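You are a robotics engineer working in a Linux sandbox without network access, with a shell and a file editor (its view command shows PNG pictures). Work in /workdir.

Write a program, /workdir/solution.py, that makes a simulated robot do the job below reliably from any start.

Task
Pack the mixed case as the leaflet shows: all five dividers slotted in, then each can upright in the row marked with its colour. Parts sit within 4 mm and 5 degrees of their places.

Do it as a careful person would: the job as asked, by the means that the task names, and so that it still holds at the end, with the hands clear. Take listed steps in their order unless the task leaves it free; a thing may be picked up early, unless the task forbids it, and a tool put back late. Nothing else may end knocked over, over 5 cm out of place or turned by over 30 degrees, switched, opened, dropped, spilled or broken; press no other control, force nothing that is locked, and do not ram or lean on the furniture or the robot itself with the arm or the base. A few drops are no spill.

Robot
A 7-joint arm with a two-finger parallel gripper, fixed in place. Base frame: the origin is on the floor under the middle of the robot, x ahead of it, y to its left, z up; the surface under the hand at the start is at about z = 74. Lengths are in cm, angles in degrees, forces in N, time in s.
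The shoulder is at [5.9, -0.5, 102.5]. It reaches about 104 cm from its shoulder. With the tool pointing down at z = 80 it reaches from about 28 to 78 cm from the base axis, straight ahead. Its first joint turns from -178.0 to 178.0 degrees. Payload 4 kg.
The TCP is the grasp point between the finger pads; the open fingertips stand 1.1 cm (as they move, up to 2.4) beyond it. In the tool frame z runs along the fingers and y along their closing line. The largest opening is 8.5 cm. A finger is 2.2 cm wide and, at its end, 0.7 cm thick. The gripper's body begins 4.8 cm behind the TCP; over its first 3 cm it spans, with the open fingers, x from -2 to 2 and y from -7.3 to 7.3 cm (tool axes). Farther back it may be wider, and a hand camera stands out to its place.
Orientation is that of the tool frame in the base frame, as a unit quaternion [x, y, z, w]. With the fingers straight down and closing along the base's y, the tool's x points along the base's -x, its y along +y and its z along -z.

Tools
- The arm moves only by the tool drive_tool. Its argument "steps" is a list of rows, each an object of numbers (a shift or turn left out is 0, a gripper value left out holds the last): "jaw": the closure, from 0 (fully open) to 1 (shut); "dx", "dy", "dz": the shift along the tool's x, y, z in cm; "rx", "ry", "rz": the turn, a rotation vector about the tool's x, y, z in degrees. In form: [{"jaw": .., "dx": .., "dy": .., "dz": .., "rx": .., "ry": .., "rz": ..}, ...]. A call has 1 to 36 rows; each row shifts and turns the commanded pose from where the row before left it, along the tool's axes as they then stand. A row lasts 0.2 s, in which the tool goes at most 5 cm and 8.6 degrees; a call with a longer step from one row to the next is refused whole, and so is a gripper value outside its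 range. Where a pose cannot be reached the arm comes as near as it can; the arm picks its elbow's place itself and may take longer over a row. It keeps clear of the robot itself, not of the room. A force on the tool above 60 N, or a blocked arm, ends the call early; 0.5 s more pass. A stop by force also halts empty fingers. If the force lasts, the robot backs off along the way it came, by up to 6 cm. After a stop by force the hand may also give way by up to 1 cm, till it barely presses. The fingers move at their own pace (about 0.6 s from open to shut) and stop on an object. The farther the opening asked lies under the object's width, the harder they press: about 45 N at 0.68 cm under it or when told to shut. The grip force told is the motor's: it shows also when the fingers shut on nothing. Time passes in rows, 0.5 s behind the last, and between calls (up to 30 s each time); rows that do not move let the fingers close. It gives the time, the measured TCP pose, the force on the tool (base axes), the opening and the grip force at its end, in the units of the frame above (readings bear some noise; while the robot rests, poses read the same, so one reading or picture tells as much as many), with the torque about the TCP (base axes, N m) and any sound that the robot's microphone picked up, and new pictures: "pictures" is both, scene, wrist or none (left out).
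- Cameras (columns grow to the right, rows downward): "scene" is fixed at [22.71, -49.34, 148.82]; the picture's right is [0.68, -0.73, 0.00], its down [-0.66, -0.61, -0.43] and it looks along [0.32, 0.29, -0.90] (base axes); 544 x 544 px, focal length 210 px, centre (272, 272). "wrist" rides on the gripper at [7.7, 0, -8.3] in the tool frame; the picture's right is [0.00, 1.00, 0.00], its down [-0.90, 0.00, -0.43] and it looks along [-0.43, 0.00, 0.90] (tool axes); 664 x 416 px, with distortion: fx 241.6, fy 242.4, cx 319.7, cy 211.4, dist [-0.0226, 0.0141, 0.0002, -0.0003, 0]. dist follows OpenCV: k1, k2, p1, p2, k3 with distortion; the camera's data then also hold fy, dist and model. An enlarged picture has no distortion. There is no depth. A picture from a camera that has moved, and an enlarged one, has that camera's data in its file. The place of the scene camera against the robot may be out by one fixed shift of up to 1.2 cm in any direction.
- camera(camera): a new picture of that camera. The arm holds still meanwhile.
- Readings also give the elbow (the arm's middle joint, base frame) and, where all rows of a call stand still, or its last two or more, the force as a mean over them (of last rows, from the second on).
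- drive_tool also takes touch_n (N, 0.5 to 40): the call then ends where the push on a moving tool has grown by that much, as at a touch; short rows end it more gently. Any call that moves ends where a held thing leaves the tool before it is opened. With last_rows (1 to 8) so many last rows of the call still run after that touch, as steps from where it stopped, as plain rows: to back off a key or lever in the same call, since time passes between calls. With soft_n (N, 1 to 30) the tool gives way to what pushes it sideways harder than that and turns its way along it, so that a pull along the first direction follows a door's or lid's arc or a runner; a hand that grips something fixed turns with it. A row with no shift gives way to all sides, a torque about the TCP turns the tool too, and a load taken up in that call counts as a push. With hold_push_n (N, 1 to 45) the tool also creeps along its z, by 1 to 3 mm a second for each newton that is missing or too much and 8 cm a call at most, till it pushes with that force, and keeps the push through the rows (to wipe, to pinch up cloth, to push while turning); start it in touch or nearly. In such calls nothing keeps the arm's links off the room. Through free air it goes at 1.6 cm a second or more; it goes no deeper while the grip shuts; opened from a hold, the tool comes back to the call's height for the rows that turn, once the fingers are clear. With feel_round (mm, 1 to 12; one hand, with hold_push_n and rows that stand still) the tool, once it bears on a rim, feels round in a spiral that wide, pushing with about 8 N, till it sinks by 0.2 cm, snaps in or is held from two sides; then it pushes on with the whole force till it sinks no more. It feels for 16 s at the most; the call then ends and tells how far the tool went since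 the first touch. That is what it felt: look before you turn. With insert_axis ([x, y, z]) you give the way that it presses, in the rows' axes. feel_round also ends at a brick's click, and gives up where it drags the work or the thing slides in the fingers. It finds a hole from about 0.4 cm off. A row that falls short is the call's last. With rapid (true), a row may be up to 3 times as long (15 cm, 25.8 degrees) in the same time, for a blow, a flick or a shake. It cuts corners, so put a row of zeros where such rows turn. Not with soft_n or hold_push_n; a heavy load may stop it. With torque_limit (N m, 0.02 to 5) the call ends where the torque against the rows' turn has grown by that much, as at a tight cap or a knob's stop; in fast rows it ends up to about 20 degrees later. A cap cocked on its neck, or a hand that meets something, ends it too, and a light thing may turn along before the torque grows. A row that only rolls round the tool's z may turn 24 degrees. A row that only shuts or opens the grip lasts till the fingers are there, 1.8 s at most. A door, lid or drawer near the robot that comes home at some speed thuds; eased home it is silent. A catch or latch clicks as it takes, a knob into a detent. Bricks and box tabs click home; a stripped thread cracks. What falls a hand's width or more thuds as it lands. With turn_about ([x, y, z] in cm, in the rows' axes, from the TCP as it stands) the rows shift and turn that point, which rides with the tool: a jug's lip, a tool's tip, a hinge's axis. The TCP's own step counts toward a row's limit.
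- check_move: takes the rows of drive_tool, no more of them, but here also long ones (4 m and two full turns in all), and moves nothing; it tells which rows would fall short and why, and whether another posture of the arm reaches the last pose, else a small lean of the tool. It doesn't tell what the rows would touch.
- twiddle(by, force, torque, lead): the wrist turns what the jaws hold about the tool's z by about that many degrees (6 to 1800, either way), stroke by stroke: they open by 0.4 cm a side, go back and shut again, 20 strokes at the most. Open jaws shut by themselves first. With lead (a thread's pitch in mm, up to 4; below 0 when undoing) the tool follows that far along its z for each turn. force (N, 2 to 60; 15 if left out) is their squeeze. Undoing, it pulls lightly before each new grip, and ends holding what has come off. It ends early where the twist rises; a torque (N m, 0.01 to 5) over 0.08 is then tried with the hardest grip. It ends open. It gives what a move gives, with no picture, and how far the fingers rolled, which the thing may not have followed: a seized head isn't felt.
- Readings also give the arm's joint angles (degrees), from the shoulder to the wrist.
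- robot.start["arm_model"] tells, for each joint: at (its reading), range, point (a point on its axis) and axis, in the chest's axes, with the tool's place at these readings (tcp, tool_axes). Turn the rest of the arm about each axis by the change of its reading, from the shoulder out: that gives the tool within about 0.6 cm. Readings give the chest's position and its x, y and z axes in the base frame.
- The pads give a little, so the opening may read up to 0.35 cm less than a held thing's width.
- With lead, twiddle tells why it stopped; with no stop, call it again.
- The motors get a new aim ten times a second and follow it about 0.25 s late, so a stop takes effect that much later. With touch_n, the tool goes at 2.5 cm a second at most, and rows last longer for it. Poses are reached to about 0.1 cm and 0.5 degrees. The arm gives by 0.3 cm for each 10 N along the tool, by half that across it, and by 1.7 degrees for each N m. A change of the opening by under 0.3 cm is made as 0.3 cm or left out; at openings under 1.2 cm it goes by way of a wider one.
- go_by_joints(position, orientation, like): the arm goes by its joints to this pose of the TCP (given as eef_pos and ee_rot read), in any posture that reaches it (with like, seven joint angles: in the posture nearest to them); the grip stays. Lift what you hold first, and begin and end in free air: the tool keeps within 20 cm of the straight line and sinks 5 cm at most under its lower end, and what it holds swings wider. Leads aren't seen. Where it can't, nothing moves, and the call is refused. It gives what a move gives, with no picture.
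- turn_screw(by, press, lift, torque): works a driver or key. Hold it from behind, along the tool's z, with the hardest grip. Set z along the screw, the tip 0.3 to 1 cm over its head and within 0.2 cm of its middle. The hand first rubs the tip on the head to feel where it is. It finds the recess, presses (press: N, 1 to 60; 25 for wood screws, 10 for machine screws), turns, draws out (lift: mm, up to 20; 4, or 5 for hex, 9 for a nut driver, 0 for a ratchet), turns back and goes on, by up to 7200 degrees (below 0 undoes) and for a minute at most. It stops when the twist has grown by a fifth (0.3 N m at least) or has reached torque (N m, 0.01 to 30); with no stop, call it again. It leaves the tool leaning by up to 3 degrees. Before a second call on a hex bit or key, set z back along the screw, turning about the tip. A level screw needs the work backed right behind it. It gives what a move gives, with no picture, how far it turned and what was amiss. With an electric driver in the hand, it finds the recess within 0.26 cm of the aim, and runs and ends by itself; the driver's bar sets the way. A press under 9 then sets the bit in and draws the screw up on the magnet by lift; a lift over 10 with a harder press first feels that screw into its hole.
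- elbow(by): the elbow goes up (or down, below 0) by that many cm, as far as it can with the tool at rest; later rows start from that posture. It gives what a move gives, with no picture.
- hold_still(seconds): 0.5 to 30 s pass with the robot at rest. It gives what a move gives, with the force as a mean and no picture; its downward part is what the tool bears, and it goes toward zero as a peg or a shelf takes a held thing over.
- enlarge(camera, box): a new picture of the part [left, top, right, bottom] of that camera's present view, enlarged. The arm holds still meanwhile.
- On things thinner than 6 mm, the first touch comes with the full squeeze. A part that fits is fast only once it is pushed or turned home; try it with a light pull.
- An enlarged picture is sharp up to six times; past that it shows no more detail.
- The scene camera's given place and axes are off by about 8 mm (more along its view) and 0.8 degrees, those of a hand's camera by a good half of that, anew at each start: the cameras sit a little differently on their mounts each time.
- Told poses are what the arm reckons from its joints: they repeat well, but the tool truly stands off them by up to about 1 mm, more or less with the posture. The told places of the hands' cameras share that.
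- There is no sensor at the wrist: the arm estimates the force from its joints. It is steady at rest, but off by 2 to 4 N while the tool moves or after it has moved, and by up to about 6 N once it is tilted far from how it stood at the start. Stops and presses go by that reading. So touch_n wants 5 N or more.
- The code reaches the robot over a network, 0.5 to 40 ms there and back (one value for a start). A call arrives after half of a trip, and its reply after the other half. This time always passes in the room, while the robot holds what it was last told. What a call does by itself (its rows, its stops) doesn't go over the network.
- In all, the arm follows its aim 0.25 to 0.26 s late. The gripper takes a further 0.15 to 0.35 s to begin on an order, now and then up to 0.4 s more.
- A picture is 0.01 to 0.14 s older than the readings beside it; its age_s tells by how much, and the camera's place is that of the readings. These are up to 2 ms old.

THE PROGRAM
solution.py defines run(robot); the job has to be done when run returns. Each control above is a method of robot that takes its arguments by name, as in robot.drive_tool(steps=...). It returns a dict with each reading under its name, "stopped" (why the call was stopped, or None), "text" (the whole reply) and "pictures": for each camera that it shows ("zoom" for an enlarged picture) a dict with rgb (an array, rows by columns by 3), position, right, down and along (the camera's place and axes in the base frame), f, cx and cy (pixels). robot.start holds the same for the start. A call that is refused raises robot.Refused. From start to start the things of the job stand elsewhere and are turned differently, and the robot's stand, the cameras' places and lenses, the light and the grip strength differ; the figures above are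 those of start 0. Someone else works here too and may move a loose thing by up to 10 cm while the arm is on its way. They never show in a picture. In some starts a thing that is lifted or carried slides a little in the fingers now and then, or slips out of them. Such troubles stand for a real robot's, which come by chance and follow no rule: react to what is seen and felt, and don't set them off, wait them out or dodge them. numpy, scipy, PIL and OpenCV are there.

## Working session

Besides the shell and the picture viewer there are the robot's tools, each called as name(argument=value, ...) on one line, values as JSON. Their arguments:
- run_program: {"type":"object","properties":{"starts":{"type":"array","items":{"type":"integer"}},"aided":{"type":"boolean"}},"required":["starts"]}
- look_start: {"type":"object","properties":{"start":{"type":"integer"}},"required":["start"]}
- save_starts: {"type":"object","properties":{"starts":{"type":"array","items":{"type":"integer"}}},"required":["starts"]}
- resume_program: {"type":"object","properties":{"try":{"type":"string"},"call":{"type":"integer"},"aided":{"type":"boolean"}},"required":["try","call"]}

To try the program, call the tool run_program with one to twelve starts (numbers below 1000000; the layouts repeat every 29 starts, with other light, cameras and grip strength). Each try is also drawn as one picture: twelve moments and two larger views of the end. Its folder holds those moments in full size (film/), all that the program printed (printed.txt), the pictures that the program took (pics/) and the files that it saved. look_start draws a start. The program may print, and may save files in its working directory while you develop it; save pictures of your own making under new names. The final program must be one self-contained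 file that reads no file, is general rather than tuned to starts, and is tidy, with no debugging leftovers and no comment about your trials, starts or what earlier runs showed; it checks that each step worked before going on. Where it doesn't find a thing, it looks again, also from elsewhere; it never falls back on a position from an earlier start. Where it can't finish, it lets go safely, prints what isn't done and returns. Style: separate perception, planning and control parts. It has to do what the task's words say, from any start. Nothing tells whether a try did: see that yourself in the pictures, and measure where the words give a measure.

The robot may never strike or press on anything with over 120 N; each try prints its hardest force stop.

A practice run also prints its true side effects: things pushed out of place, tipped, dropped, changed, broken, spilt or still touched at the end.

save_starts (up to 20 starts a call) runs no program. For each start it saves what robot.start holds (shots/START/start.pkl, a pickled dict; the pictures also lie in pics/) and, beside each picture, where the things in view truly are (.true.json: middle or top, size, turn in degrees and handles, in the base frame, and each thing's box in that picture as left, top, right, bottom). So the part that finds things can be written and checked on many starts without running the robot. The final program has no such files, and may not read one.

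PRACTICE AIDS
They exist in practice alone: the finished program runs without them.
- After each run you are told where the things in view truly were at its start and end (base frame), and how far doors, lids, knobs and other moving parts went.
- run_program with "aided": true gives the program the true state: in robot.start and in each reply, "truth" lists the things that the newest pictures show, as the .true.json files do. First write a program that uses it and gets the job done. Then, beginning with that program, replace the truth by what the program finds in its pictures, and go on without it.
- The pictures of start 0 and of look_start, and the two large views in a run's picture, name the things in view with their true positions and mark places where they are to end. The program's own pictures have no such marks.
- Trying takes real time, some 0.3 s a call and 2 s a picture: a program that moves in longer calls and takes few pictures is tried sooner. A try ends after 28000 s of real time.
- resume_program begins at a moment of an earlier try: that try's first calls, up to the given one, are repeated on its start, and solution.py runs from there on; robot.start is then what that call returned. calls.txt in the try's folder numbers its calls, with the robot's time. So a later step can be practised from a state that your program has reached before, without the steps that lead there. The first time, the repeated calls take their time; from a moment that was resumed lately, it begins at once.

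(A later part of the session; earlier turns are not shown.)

run_program(starts=[1,2,4,5,6,7], aided=true)

```text
start 1: the program ran to its end; ended at 729 s after 389 calls; force stops 0; side effects: none; picture: runs/015_start1/film.png
truly, at the start (base frame, cm): can case middle [50.1, -6.1, 77.9], turned -172.0 degrees; long divider middle [49.7, 16.2, 78.3], turned -14.0 degrees; long divider middle [48.9, 12.9, 78.3], turned -14.0 degrees; short divider middle [45.5, -22.5, 78.3], turned -1.0 degrees; short divider middle [45.4, -25.9, 78.3], turned -1.0 degrees; short divider middle [45.4, -29.3, 78.3], turned -1.0 degrees; pale ale can middle [34.2, 40.8, 81.8], turned -102.0 degrees; pale ale can middle [44.2, 42.7, 81.8], turned 125.0 degrees; pale ale can middle [58.4, 43.7, 81.8], turned 39.0 degrees; lager can middle [34.9, 30.3, 81.8], turned -117.0 degrees; lager can middle [50.3, 31.5, 81.8], turned -84.0 degrees; lager can middle [71.6, 25.6, 81.8], turned 155.0 degrees; red ale can middle [32.5, -45.0, 81.8], turned 21.0 degrees; red ale can middle [45.8, -37.0, 81.8], turned -112.0 degrees; red ale can middle [67.4, -35.8, 81.8], turned 4.0 degrees; stout can middle [34.7, -56.2, 81.8], turned 164.0 degrees
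truly, at the end (base frame, cm): can case middle [50.1, -6.0, 77.9], turned -173.0 degrees; long divider middle [49.6, -2.4, 77.9], turned 7.0 degrees; long divider middle [50.6, -9.5, 77.9], turned 7.0 degrees; short divider middle [50.1, -6.0, 77.9], turned -82.0 degrees; short divider middle [43.0, -6.9, 77.9], turned -82.0 degrees; short divider middle [57.3, -5.0, 77.9], turned -83.0 degrees; pale ale can middle [60.0, 2.7, 82.2], turned -154.0 degrees; pale ale can middle [60.9, -4.4, 82.2], turned 43.0 degrees; pale ale can middle [61.9, -11.7, 82.2], turned 1.0 degrees; lager can middle [52.9, 1.8, 82.2], turned -109.0 degrees; lager can middle [53.7, -5.4, 82.2], turned -121.0 degrees; lager can middle [54.5, -12.7, 82.2], turned 164.0 degrees; red ale can middle [45.5, 0.8, 82.2], turned 14.0 degrees; red ale can middle [46.5, -6.5, 82.2], turned -119.0 degrees; red ale can middle [47.5, -13.5, 82.2], turned 27.0 degrees; stout can middle [40.4, -14.6, 82.2], turned 157.0 degrees

start 2: the program ran to its end; ended at 1140 s after 670 calls; force stops 0; side effects: none; picture: runs/015_start2/film.png
truly, at the start (base frame, cm): can case middle [47.4, -12.0, 77.9], turned -91.0 degrees; long divider middle [57.0, 13.1, 78.3], turned 5.0 degrees; long divider middle [57.3, 9.7, 78.3], turned 5.0 degrees; short divider middle [45.2, -33.1, 78.3], turned -1.0 degrees; short divider middle [45.1, -36.5, 78.3], turned -1.0 degrees; short divider middle [45.1, -39.9, 78.3], turned -1.0 degrees; pale ale can middle [50.9, 35.6, 81.8], turned -105.0 degrees; pale ale can middle [38.0, 35.6, 81.8], turned 60.0 degrees; pale ale can middle [69.8, 24.2, 81.8], turned -95.0 degrees; lager can middle [38.8, 23.6, 81.8], turned -39.0 degrees; lager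 can middle [58.8, 21.3, 81.8], turned -113.0 degrees; lager can middle [65.5, -12.3, 81.8], turned 155.0 degrees; red ale can middle [39.0, -49.0, 81.8], turned -70.0 degrees; red ale can middle [49.1, -47.4, 81.8], turned -108.0 degrees; red ale can middle [70.0, -24.2, 81.8], turned 151.0 degrees; stout can middle [38.6, -62.8, 81.8], turned 161.0 degrees
truly, at the end (base frame, cm): can case middle [47.0, -9.8, 77.9], turned -91.0 degrees; long divider middle [43.4, -9.7, 77.9], turned 89.0 degrees; long divider middle [50.6, -9.8, 77.9], turned 89.0 degrees; short divider middle [47.0, -9.8, 77.9], turned -1.0 degrees; short divider middle [46.9, -16.9, 77.9], turned -1.0 degrees; short divider middle [47.1, -2.6, 77.9], turned -1.0 degrees; pale ale can middle [47.0, 0.9, 82.2], turned -106.0 degrees; pale ale can middle [39.9, 1.1, 82.2], turned 59.0 degrees; pale ale can middle [54.5, 1.0, 82.2], turned -126.0 degrees; lager can middle [39.8, -6.1, 82.2], turned -40.0 degrees; lager can middle [47.0, -6.2, 82.2], turned -114.0 degrees; lager can middle [54.2, -6.2, 82.2], turned 155.0 degrees; red ale can middle [39.7, -13.1, 82.2], turned -71.0 degrees; red ale can middle [46.8, -13.4, 82.2], turned -94.0 degrees; red ale can middle [54.1, -13.6, 82.2], turned 150.0 degrees; stout can middle [39.5, -20.4, 82.2], turned -154.0 degrees
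Looking again: the long divider does not go in.
Looking again: the long divider does not go in.
Looking again: the long divider does not go in.
Looking again: the long divider does not go in.
Looking again: the long divider does not sit in its place.
Looking again: the long divider does not go in.

start 4: the program ran to its end; ended at 554 s after 332 calls; force stops 0; side effects: mc short is still touched; picture: runs/015_start4/film.png
truly, at the start (base frame, cm): can case middle [44.0, 2.6, 77.9], turned -95.0 degrees; long divider middle [44.5, 29.8, 78.3], turned 5.0 degrees; long divider middle [44.8, 26.5, 78.3], turned 5.0 degrees; short divider middle [45.5, -17.4, 78.3], turned 0.0 degrees; short divider middle [45.5, -20.8, 78.3], turned 0.0 degrees; short divider middle [45.5, -24.2, 78.3], turned 0.0 degrees; pale ale can middle [34.1, 51.9, 81.8], turned -123.0 degrees; pale ale can middle [46.3, 49.5, 81.8], turned -19.0 degrees; pale ale can middle [76.1, 41.8, 81.8], turned 16.0 degrees; lager can middle [30.6, 37.2, 81.8], turned 149.0 degrees; lager can middle [44.8, 39.3, 81.8], turned 97.0 degrees; lager can middle [65.2, 29.9, 81.8], turned 75.0 degrees; red ale can middle [33.7, -31.9, 81.8], turned -159.0 degrees; red ale can middle [63.9, -10.3, 81.8], turned 109.0 degrees; red ale can middle [66.9, -26.0, 81.8], turned -28.0 degrees; stout can middle [34.2, -43.2, 81.8], turned -74.0 degrees
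truly, at the end (base frame, cm): can case middle [43.9, 1.1, 77.9], turned -96.0 degrees; long divider middle [46.0, 29.7, 78.3], turned 4.0 degrees; long divider middle [49.4, 1.3, 79.0], turned 72.0 degrees; short divider middle [44.0, 1.0, 90.6], turned -6.0 degrees; short divider middle [45.5, -20.9, 78.3], turned -1.0 degrees; short divider middle [45.5, -24.3, 78.3], turned -1.0 degrees; pale ale can middle [34.1, 51.9, 81.8], turned -123.0 degrees; pale ale can middle [46.3, 49.5, 81.8], turned -19.0 degrees; pale ale can middle [76.1, 41.8, 81.8], turned 16.0 degrees; lager can middle [30.6, 37.2, 81.8], turned 149.0 degrees; lager can middle [44.8, 39.3, 81.8], turned 97.0 degrees; lager can middle [65.2, 29.9, 81.8], turned 75.0 degrees; red ale can middle [33.7, -31.9, 81.8], turned -159.0 degrees; red ale can middle [63.9, -10.3, 81.8], turned 109.0 degrees; red ale can middle [66.9, -26.0, 81.8], turned -28.0 degrees; stout can middle [34.2, -43.2, 81.8], turned -74.0 degrees
Looking again: the long divider does not go in.
Looking again: the long divider slipped out of the fingers.
Looking again: the long divider does not go in.
Looking again: the long divider does not go in.
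Looking again: the long divider slipped out of the fingers.
Looking again: the long divider does not go in.
Looking again: the long divider slipped out of the fingers.
Looking again: the short divider does not go in.

start 5: the program did not end by itself; ended at 27057 s after 22863 calls; force stops 0; side effects: none; picture: runs/015_start5/film.png
truly, at the start (base frame, cm): can case middle [57.2, 2.7, 77.9], turned -176.0 degrees; long divider middle [54.7, 22.0, 78.3], turned -1.0 degrees; long divider middle [54.6, 18.6, 78.3], turned -1.0 degrees; short divider middle [53.2, -15.3, 78.3], turned 1.0 degrees; short divider middle [53.2, -18.7, 78.3], turned 1.0 degrees; short divider middle [53.3, -22.1, 78.3], turned 1.0 degrees; pale ale can middle [39.5, 46.1, 81.8], turned -112.0 degrees; pale ale can middle [51.5, 40.7, 81.8], turned 110.0 degrees; pale ale can middle [65.8, 42.2, 81.8], turned -164.0 degrees; lager can middle [39.5, 31.7, 81.8], turned 8.0 degrees; lager can middle [50.6, 30.4, 81.8], turned -120.0 degrees; lager can middle [64.9, 30.7, 81.8], turned 158.0 degrees; red ale can middle [35.5, -35.0, 81.8], turned 163.0 degrees; red ale can middle [45.1, -36.3, 81.8], turned -3.0 degrees; red ale can middle [70.0, -18.4, 81.8], turned 69.0 degrees; stout can middle [37.6, -45.3, 81.8], turned 77.0 degrees
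truly, at the end (base frame, cm): can case middle [57.1, 2.7, 77.9], turned -176.0 degrees; long divider middle [54.6, 18.6, 76.9], turned -1.0 degrees; pale ale can middle [67.4, 10.5, 82.2], turned -109.0 degrees; pale ale can middle [67.9, 3.4, 82.2], turned 114.0 degrees; pale ale can middle [68.3, -3.7, 82.2], turned -160.0 degrees; lager can middle [60.1, 10.2, 82.2], turned 11.0 degrees; lager can middle [60.7, 2.9, 82.2], turned -116.0 degrees; lager can middle [61.0, -4.4, 82.2], turned 162.0 degrees; red ale can middle [52.9, 9.7, 82.2], turned 167.0 degrees; red ale can middle [53.5, 2.4, 82.2], turned 1.0 degrees; red ale can middle [53.8, -4.8, 82.2], turned 73.0 degrees; stout can middle [38.2, -44.2, 81.8], turned 81.0 degrees; stout can middle [46.2, 1.9, 82.2], turned -108.0 degrees; stout can middle [46.7, -5.3, 82.2], turned -154.0 degrees; divider holder middle [53.2, -18.7, 75.4], turned -88.0 degrees
Looking again: the long divider slipped out of the fingers.
Looking again: the black can slipped out of the fingers.

start 6: the program ran to its end; ended at 418 s after 238 calls; force stops 0; side effects: mc pale ale is still touched; picture: runs/015_start6/film.png
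truly, at the start (base frame, cm): can case middle [41.8, -2.3, 77.9], turned -92.0 degrees; long divider middle [46.2, 20.9, 78.3], turned 1.0 degrees; long divider middle [46.3, 17.5, 78.3], turned 1.0 degrees; short divider middle [49.8, -25.0, 78.3], turned -2.0 degrees; short divider middle [49.7, -28.4, 78.3], turned -2.0 degrees; short divider middle [49.6, -31.8, 78.3], turned -2.0 degrees; pale ale can middle [35.2, 52.3, 81.8], turned 58.0 degrees; pale ale can middle [36.6, 40.5, 81.8], turned 89.0 degrees; pale ale can middle [58.9, 41.3, 81.8], turned 43.0 degrees; lager can middle [38.2, 29.5, 81.8], turned -107.0 degrees; lager can middle [54.1, 31.2, 81.8], turned -83.0 degrees; lager can middle [62.4, 4.3, 81.8], turned 94.0 degrees; red ale can middle [37.3, -43.1, 81.8], turned -80.0 degrees; red ale can middle [60.1, -47.4, 81.8], turned 70.0 degrees; red ale can middle [68.1, -29.9, 81.8], turned -151.0 degrees; stout can middle [37.4, -57.0, 81.8], turned 12.0 degrees
truly, at the end (base frame, cm): can case middle [41.7, -2.4, 77.9], turned -92.0 degrees; long divider middle [38.1, -2.3, 77.9], turned 88.0 degrees; long divider middle [45.2, -2.6, 77.9], turned 88.0 degrees; short divider middle [41.7, -2.5, 77.9], turned -2.0 degrees; short divider middle [41.4, -9.6, 77.9], turned -2.0 degrees; short divider middle [41.9, 4.7, 77.9], turned -2.0 degrees; pale ale can middle [52.0, 5.3, 94.9], turned 44.0 degrees; pale ale can middle [36.6, 40.5, 81.8], turned 89.0 degrees; pale ale can middle [60.1, 15.5, 81.8], turned 43.0 degrees; lager can middle [38.2, 29.5, 81.8], turned -107.0 degrees; lager can middle [54.1, 31.2, 81.8], turned -83.0 degrees; lager can middle [62.4, 4.3, 81.8], turned 94.0 degrees; red ale can middle [37.3, -43.1, 81.8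], turned -80.0 degrees; red ale can middle [60.1, -47.4, 81.8], turned 70.0 degrees; red ale can middle [68.1, -29.9, 81.8], turned -151.0 degrees; stout can middle [37.4, -57.0, 81.8], turned 12.0 degrees
Looking again: the case is no longer where it was.
Looking again: the case is no longer where it was.
Looking again: the orange can does not go in.
Looking again: the orange can does not go in.
Looking again: the orange can does not go in.
Looking again: the orange can does not go in.
Looking again: the orange can does not go in.
Looking again: the orange can does not go in.

start 7: the program ran to its end; ended at 961 s after 535 calls; force stops 0; side effects: none; picture: runs/015_start7/film.png
truly, at the start (base frame, cm): can case middle [40.3, -3.1, 77.9], turned -88.0 degrees; long divider middle [44.7, 22.2, 78.3], turned -11.0 degrees; long divider middle [44.0, 18.9, 78.3], turned -11.0 degrees; short divider middle [45.5, -22.4, 78.3], turned 0.0 degrees; short divider middle [45.5, -25.8, 78.3], turned 0.0 degrees; short divider middle [45.5, -29.2, 78.3], turned 0.0 degrees; pale ale can middle [34.9, 46.2, 81.8], turned 67.0 degrees; pale ale can middle [45.7, 40.0, 81.8], turned 109.0 degrees; pale ale can middle [58.1, 46.4, 81.8], turned -148.0 degrees; lager can middle [33.4, 34.6, 81.8], turned -125.0 degrees; lager can middle [67.6, 28.8, 81.8], turned 116.0 degrees; lager can middle [60.2, 2.5, 81.8], turned -148.0 degrees; red ale can middle [31.3, -38.0, 81.8], turned 94.0 degrees; red ale can middle [48.5, -37.5, 81.8], turned -118.0 degrees; red ale can middle [75.8, -39.0, 81.8], turned -121.0 degrees; stout can middle [31.8, -56.6, 81.8], turned -137.0 degrees
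truly, at the end (base frame, cm): can case middle [40.3, -3.5, 77.9], turned -89.0 degrees; long divider middle [36.7, -3.6, 77.9], turned -89.0 degrees; long divider middle [43.8, -3.4, 77.9], turned -89.0 degrees; short divider middle [40.3, -3.5, 77.9], turned 1.0 degrees; short divider middle [40.4, -10.7, 77.9], turned 1.0 degrees; short divider middle [40.0, 3.7, 77.9], turned 1.0 degrees; pale ale can middle [32.8, 7.1, 82.2], turned 68.0 degrees; pale ale can middle [39.9, 7.2, 82.2], turned 111.0 degrees; pale ale can middle [47.2, 7.4, 82.2], turned -161.0 degrees; lager can middle [32.9, 0.0, 82.2], turned -124.0 degrees; lager can middle [47.3, 0.2, 82.2], turned 118.0 degrees; lager can middle [40.1, 0.2, 82.2], turned -147.0 degrees; red ale can middle [40.3, -7.1, 82.2], turned 108.0 degrees; red ale can middle [47.4, -6.8, 82.2], turned -116.0 degrees; red ale can middle [33.1, -7.2, 82.2], turned -140.0 degrees; stout can middle [33.2, -14.4, 82.2], turned -135.0 degrees
Looking again: the long divider does not go in.
Looking again: the long divider does not sit in its place.
Looking again: the case is no longer where it was.
Looking again: the arm did not arrive (None).
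```

```bash
cd /workdir; python3 dev/rep.py 015
```

```text
== 015_start1 389 END 728.9 cpu 58 pics 76
  seat -0.02 -0.01 -0.0 0.01 0.02 0.0 0.01 -0.0 0.03 -0.01 -0.0 0.05 -0.0 0.03 0.03 0.03 0.02 0.03
  case err mean [-0.01  0.11] sd [0.03 0.03] max 0.2
  inhand | 141:short s-0.0 o7.3 t0 | 344:red a s21.1 o7.2 t0 | 378:red a s21.0 o7.0 t0
== 015_start2 670 END 1139.9 cpu 71 pics 162
  seat 5.03 -0.04 5.02 -0.04 5.26 1.98 5.14 -0.03 0.01 4.93 -0.03 -0.01 0.01 0.01 -0.03 0.01 0.01 0.01 -0.0 0.03 0.01 0.01 0.0 0.0 0.01 0.0 0.0
  case err mean [-0.16  0.05] sd [0.03 0.04] max 0.25
  inhand | 307:long  s-0.1 o0.6 t0 | 360:long  s-0.1 o0.8 t0 | 438:short s-0.1 o7.5 t0 | 624:red a s12.6 o7.2 t0 | 642:red a s12.7 o7.2 t0
    45 PRINT Looking again: the long divider does not go in.
   100 PRINT Looking again: the long divider does not go in.
   154 PRINT Looking again: the long divider does not go in.
   207 PRINT Looking again: the long divider does not go in.
   269 PRINT Looking again: the long divider does not sit in its place.
   314 PRINT Looking again: the long divider does not go in.
== 015_start4 332 END 553.8 cpu 40 pics 104
  seat 5.37 0.42 4.83 -0.06 4.87 -0.05 5.2 4.68
  inhand | 38:long  s0.6 o0.2 t0 | 325:short s-0.1 o4.0 t0
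    45 PRINT Looking again: the long divider does not go in.
    91 PRINT Looking again: the long divider slipped out of the fingers.
   135 PRINT Looking again: the long divider does not go in.
   190 PRINT Looking again: the long divider does not go in.
   237 PRINT Looking again: the long divider slipped out of the fingers.
   283 PRINT Looking again: the long divider does not go in.
   286 PRINT Looking again: the long divider slipped out of the fingers.
   332 PRINT Looking again: the short divider does not go in.
/workdir/runs/015_start5 [Errno 2] No such file or directory: '/workdir/runs/015_start5/data.json'
== 015_start6 238 END 418.1 cpu 20 pics 55
  seat -0.02 0.01 0.01 0.04 -0.05 0.0 7.81 7.8 7.81 7.8 7.82 7.83
  case err mean [-0.08 -0.07] sd [0.03 0.03] max 0.14
   164 PRINT Looking again: the case is no longer where it was.
   208 PRINT Looking again: the case is no longer where it was.
   213 PRINT Looking again: the orange can does not go in.
   218 PRINT Looking again: the orange can does not go in.
   223 PRINT Looking again: the orange can does not go in.
   228 PRINT Looking again: the orange can does not go in.
   233 PRINT Looking again: the orange can does not go in.
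   238 PRINT Looking again: the orange can does not go in.
== 015_start7 535 END 960.8 cpu 73 pics 129
  seat 6.36 2.26 -0.0 -0.03 -0.05 -0.04 -0.03 3.0 -0.05 0.05 -0.09 0.05 0.1 -0.05 0.08 -0.06 -0.01 0.1 -0.08 -0.04 -0.09
  case err mean [-0.11 -0.03] sd [0.04 0.04] max 0.17
  inhand | 212:short s-0.1 o0.7 t0 | 235:pale  s2.9 o0.2 t0 | 489:red a s12.4 o7.3 t0 | 507:red a s12.7 o7.1 t0
    45 PRINT Looking again: the long divider does not go in.
   104 PRINT Looking again: the long divider does not sit in its place.
   364 PRINT Looking again: the case is no longer where it was.
   421 PRINT Looking again: the arm did not arrive (None).
```

```bash
cd /workdir; ls; ls runs; du -sh runs; wc -l src/* dev/*.py; df -h . | tail -1
```

```text
dev
pics
runs
shots
solution.py
src
start0
002_start1
003_start0
004_start0
005_start0
006_start0
007_start0
008_start1
008_start11
008_start14
008_start16
008_start5
008_start8
009_start3
010_start10
010_start12
010_start13
010_start2
010_start4
010_start6
010_start7
010_start9
011_start0
011_start2
012_start0
012_start1
012_start2
012_start3
012_start4
012_start5
013_start2
013_start6
014_start2
014_start6
015_start1
015_start2
015_start4
015_start5
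015_start6
015_start7
1.6G	runs
   207 src/00_geometry.py
   476 src/10_perception.py
   392 src/20_planning.py
   123 src/30_control.py
   303 src/40_job.py
   127 dev/aided1.py
    73 dev/ba.py
    10 dev/build.py
     5 dev/calls.py
    52 dev/collect.py
    43 dev/data.py
    29 dev/exp_insert.py
    49 dev/explib.py
    16 dev/inhand.py
    30 dev/leaf.py
  1506 dev/lib.py
    40 dev/logger.py
    14 dev/mont.py
    12 dev/moves.py
    21 dev/rep.py
    21 dev/t1.py
    12 dev/t2.py
    30 dev/t3.py
     8 dev/t4.py
    17 dev/t5.py
    13 dev/t6.py
     4 dev/t7.py
    10 dev/t8.py
    10 dev/t9.py
    18 dev/t_cal.py
    33 dev/t_conf.py
    16 dev/t_div.py
    15 dev/t_held.py
    19 dev/t_lid.py
    16 dev/t_track.py
  3770 total
/dev/vda        252G  3.0G   79G   4% /
```

```bash
cd /workdir; cat src/00_geometry.py
```

```text
"""Pack a mixed case: two long dividers, three short ones, then the cans row by row.

The file has five parts: geometry (frames, solids, the things of the job), perception
(pictures to poses), planning (grips and paths), control (the arm) and the job itself.
Lengths are in cm and angles in degrees, in the robot's base frame.
"""
import contextlib
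import dataclasses
import functools
import itertools
import math

import cv2
import numpy as np
from scipy import ndimage, optimize, spatial
from scipy.spatial.transform import Rotation

# =============================================================================
# Geometry
# =============================================================================

X, Y, UP = np.eye(3)
TABLE = 74.0

CASE_HALF = np.array([14.6, 11.0])
CASE_HEIGHT, CASE_WALL, CASE_FLOOR = 7.8, 0.3, 0.4
RIM = TABLE + CASE_HEIGHT
PITCH = 7.2
ROWS = PITCH * np.array([-1.5, -0.5, 0.5, 1.5])
COLUMNS = PITCH * np.array([-1.0, 0.0, 1.0])

DIVIDER_LENGTH = {"long": 28.3, "short": 21.1}
DIVIDER_HEIGHT, DIVIDER_THICKNESS = 7.0, 0.3
# Places in the case in the leaflet's order: kind, x, y and turn in the case's frame.
DIVIDER_PLACES = [("long", 0.0, -3.6, 0), ("long", 0.0, 3.6, 0), ("short", 0.0, 0.0, 90),
                  ("short", -7.2, 0.0, 90), ("short", 7.2, 0.0, 90)]
SEATED_TOP = TABLE + CASE_FLOOR + DIVIDER_HEIGHT
RACKED_TOP = TABLE + 7.8
RACK_SPACING, RACK_LENGTH, RACK_HEIGHT = 3.4, 14.0, 2.6

CAN_RADIUS, CAN_HEIGHT, LID_RADIUS, NECK_HEIGHT = 3.3, 15.7, 2.7, 1.5
LID = TABLE + CAN_HEIGHT
COLOURS = ["orange", "blue", "red", "black"]

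LEAFLET_HALF, LEAFLET_LEAN = np.array([21.0, 14.85]), 30.0

SHOULDER = np.array([6.0, 0.0, 102.5])
UPPER_ARM, FOREARM, WRIST_TO_TCP = 42.1, 31.4, 30.95
WRIST_RANGE = (25.0, 72.3)
MAX_OPENING = 8.5
CAMERA_IN_TOOL, CAMERA_PITCH = np.array([7.7, 0.0, -8.3]), 25.5


def heading(angle):
    return np.array([math.cos(math.radians(angle)), math.sin(math.radians(angle)), 0.0])


def angle_of(vector):
    return math.degrees(math.atan2(vector[1], vector[0]))


def azimuth(point):
    """The direction of a point as seen from the shoulder."""
    return angle_of(point - SHOULDER)


def wrap(angle, period=360):
    return (angle + period / 2) % period - period / 2


def turn(vector):
    """The rotation matrix of a rotation vector in degrees."""
    return Rotation.from_rotvec(vector, degrees=True).as_matrix()


def norm(vectors):
    return np.linalg.norm(vectors, axis=-1)


def gap(a, b):
    """The level distance between points."""
    return norm(np.asarray(a)[..., :2] - np.asarray(b)[..., :2])


def circle(radius, count, z=0.0):
    angles = np.arange(count) * 2 * np.pi / count
    return np.column_stack([radius * np.cos(angles), radius * np.sin(angles), np.full(count, z)])


def lattice(*axes):
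    return np.stack(np.meshgrid(*axes, indexing="ij"), -1).reshape(-1, len(axes)).astype(float)


class Pose:
    """A rigid frame: its origin p and the matrix R of its axes."""

    def __init__(self, p=(0, 0, 0), R=np.eye(3)):
        self.p, self.R = np.array(p, float), np.array(R, float)

    def __matmul__(self, other):
        return Pose(self.p + self.R @ other.p, self.R @ other.R)

    def inverse(self):
        return Pose(-self.p @ self.R, self.R.T)

    def place(self, points):
        return self.p + np.asarray(points) @ self.R.T

    def local(self, points):
        return (np.asarray(points) - self.p) @ self.R

    def shifted(self, shift):
        return Pose(self.p + shift, self.R)

    def at_height(self, z):
        return Pose([self.p[0], self.p[1], z], self.R)

    @property
    def yaw(self):
        return angle_of(self.R[:, 0])


def angle_between(a, b):
    return math.degrees(math.acos(np.clip((np.trace(a.R.T @ b.R) - 1) / 2, -1, 1)))


def level(x, y, z, yaw=0.0):
    return Pose([x, y, z], turn(yaw * UP))


def tool_down(point, yaw, tilt=0.0):
    """The tool pointing down with its camera towards yaw, the fingers swung that way by tilt."""
    axes = np.column_stack([heading(yaw), heading(yaw - 90), -UP])
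    return Pose(point, axes @ turn(tilt * Y))


def over_case(case, point, margin=0.0):
    return bool((np.abs(case.local(point)[:2]) < CASE_HALF + margin).all())


class Box:
    def __init__(self, pose, half):
        self.pose, self.half = pose, np.array(half, float)
        self.outline = lattice([-1, 1], [-1, 1], [-1, 1]) * self.half

    def distance(self, points):
        beyond = np.abs(self.pose.local(points)) - self.half
        return norm(np.maximum(beyond, 0)) + np.minimum(beyond.max(-1), 0)


class Can:
    """A can; its frame lies in the middle of the lid, with z pointing out of it."""

    outline = np.vstack([circle(LID_RADIUS, 16)] + [
        circle(CAN_RADIUS, 16, z) for z in np.linspace(-NECK_HEIGHT, -CAN_HEIGHT, 5)])

    def __init__(self, colour, pose):
        self.colour, self.pose, self.name = colour, pose, f"{colour} can"

    def at(self, pose):
        return Can(self.colour, pose)

    @property
    def middle(self):
        return self.pose.place(-CAN_HEIGHT / 2 * UP)

    @property
    def standing(self):
        return self.pose.R[2, 2] > 0.999 and self.pose.p[2] < LID + 1

    def distance(self, points):
        local = self.pose.local(points)
        radius = np.interp(local[..., 2], [-NECK_HEIGHT, 0], [CAN_RADIUS, LID_RADIUS])
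        side = norm(local[..., :2]) - radius
        end = np.abs(local[..., 2] + CAN_HEIGHT / 2) - CAN_HEIGHT / 2
        return np.where((side > 0) & (end > 0), np.hypot(side, end), np.maximum(side, end))


class Divider(Box):
    """A divider; its frame lies in its middle, with x along it and z towards its top edge."""

    def __init__(self, kind, pose):
        super().__init__(pose, [DIVIDER_LENGTH[kind] / 2, DIVIDER_THICKNESS / 2, DIVIDER_HEIGHT / 2])
        self.kind, self.name, self.middle = kind, f"{kind} divider", pose.p
        self.outline = lattice(np.linspace(-1, 1, 15), [0], [-1, 0, 1]) * self.half

    def at(self, pose):
        return Divider(self.kind, pose)

    @property
    def standing(self):
        return self.pose.R[2, 2] > 0.99999


def fingertip(width):
    """How far the fingertips stand beyond the TCP at an opening."""
    return math.sqrt(5.75 ** 2 - (width / 2 - 0.55) ** 2) - 3.3


def finger_links(width):
    """The corners of the links of the finger on the +y side, in the tool frame."""
    tip, pad = fingertip(width), width / 2
    stations = [(1.1, pad, pad + 0.7, tip), (1.1, pad, pad + 1.35, tip - 0.7),
                (1.1, pad, pad + 1.35, tip - 3.7), (1.5, pad, pad + 3.2, tip - 4.3),
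                (1.5, 2.0, 6.25 + 0.09 * width, -6.3 - 0.3 * width)]
    sections = [lattice([-x, x], [inner, outer], [z]) for x, inner, outer, z in stations]
    return list(zip(sections, sections[1:]))
```

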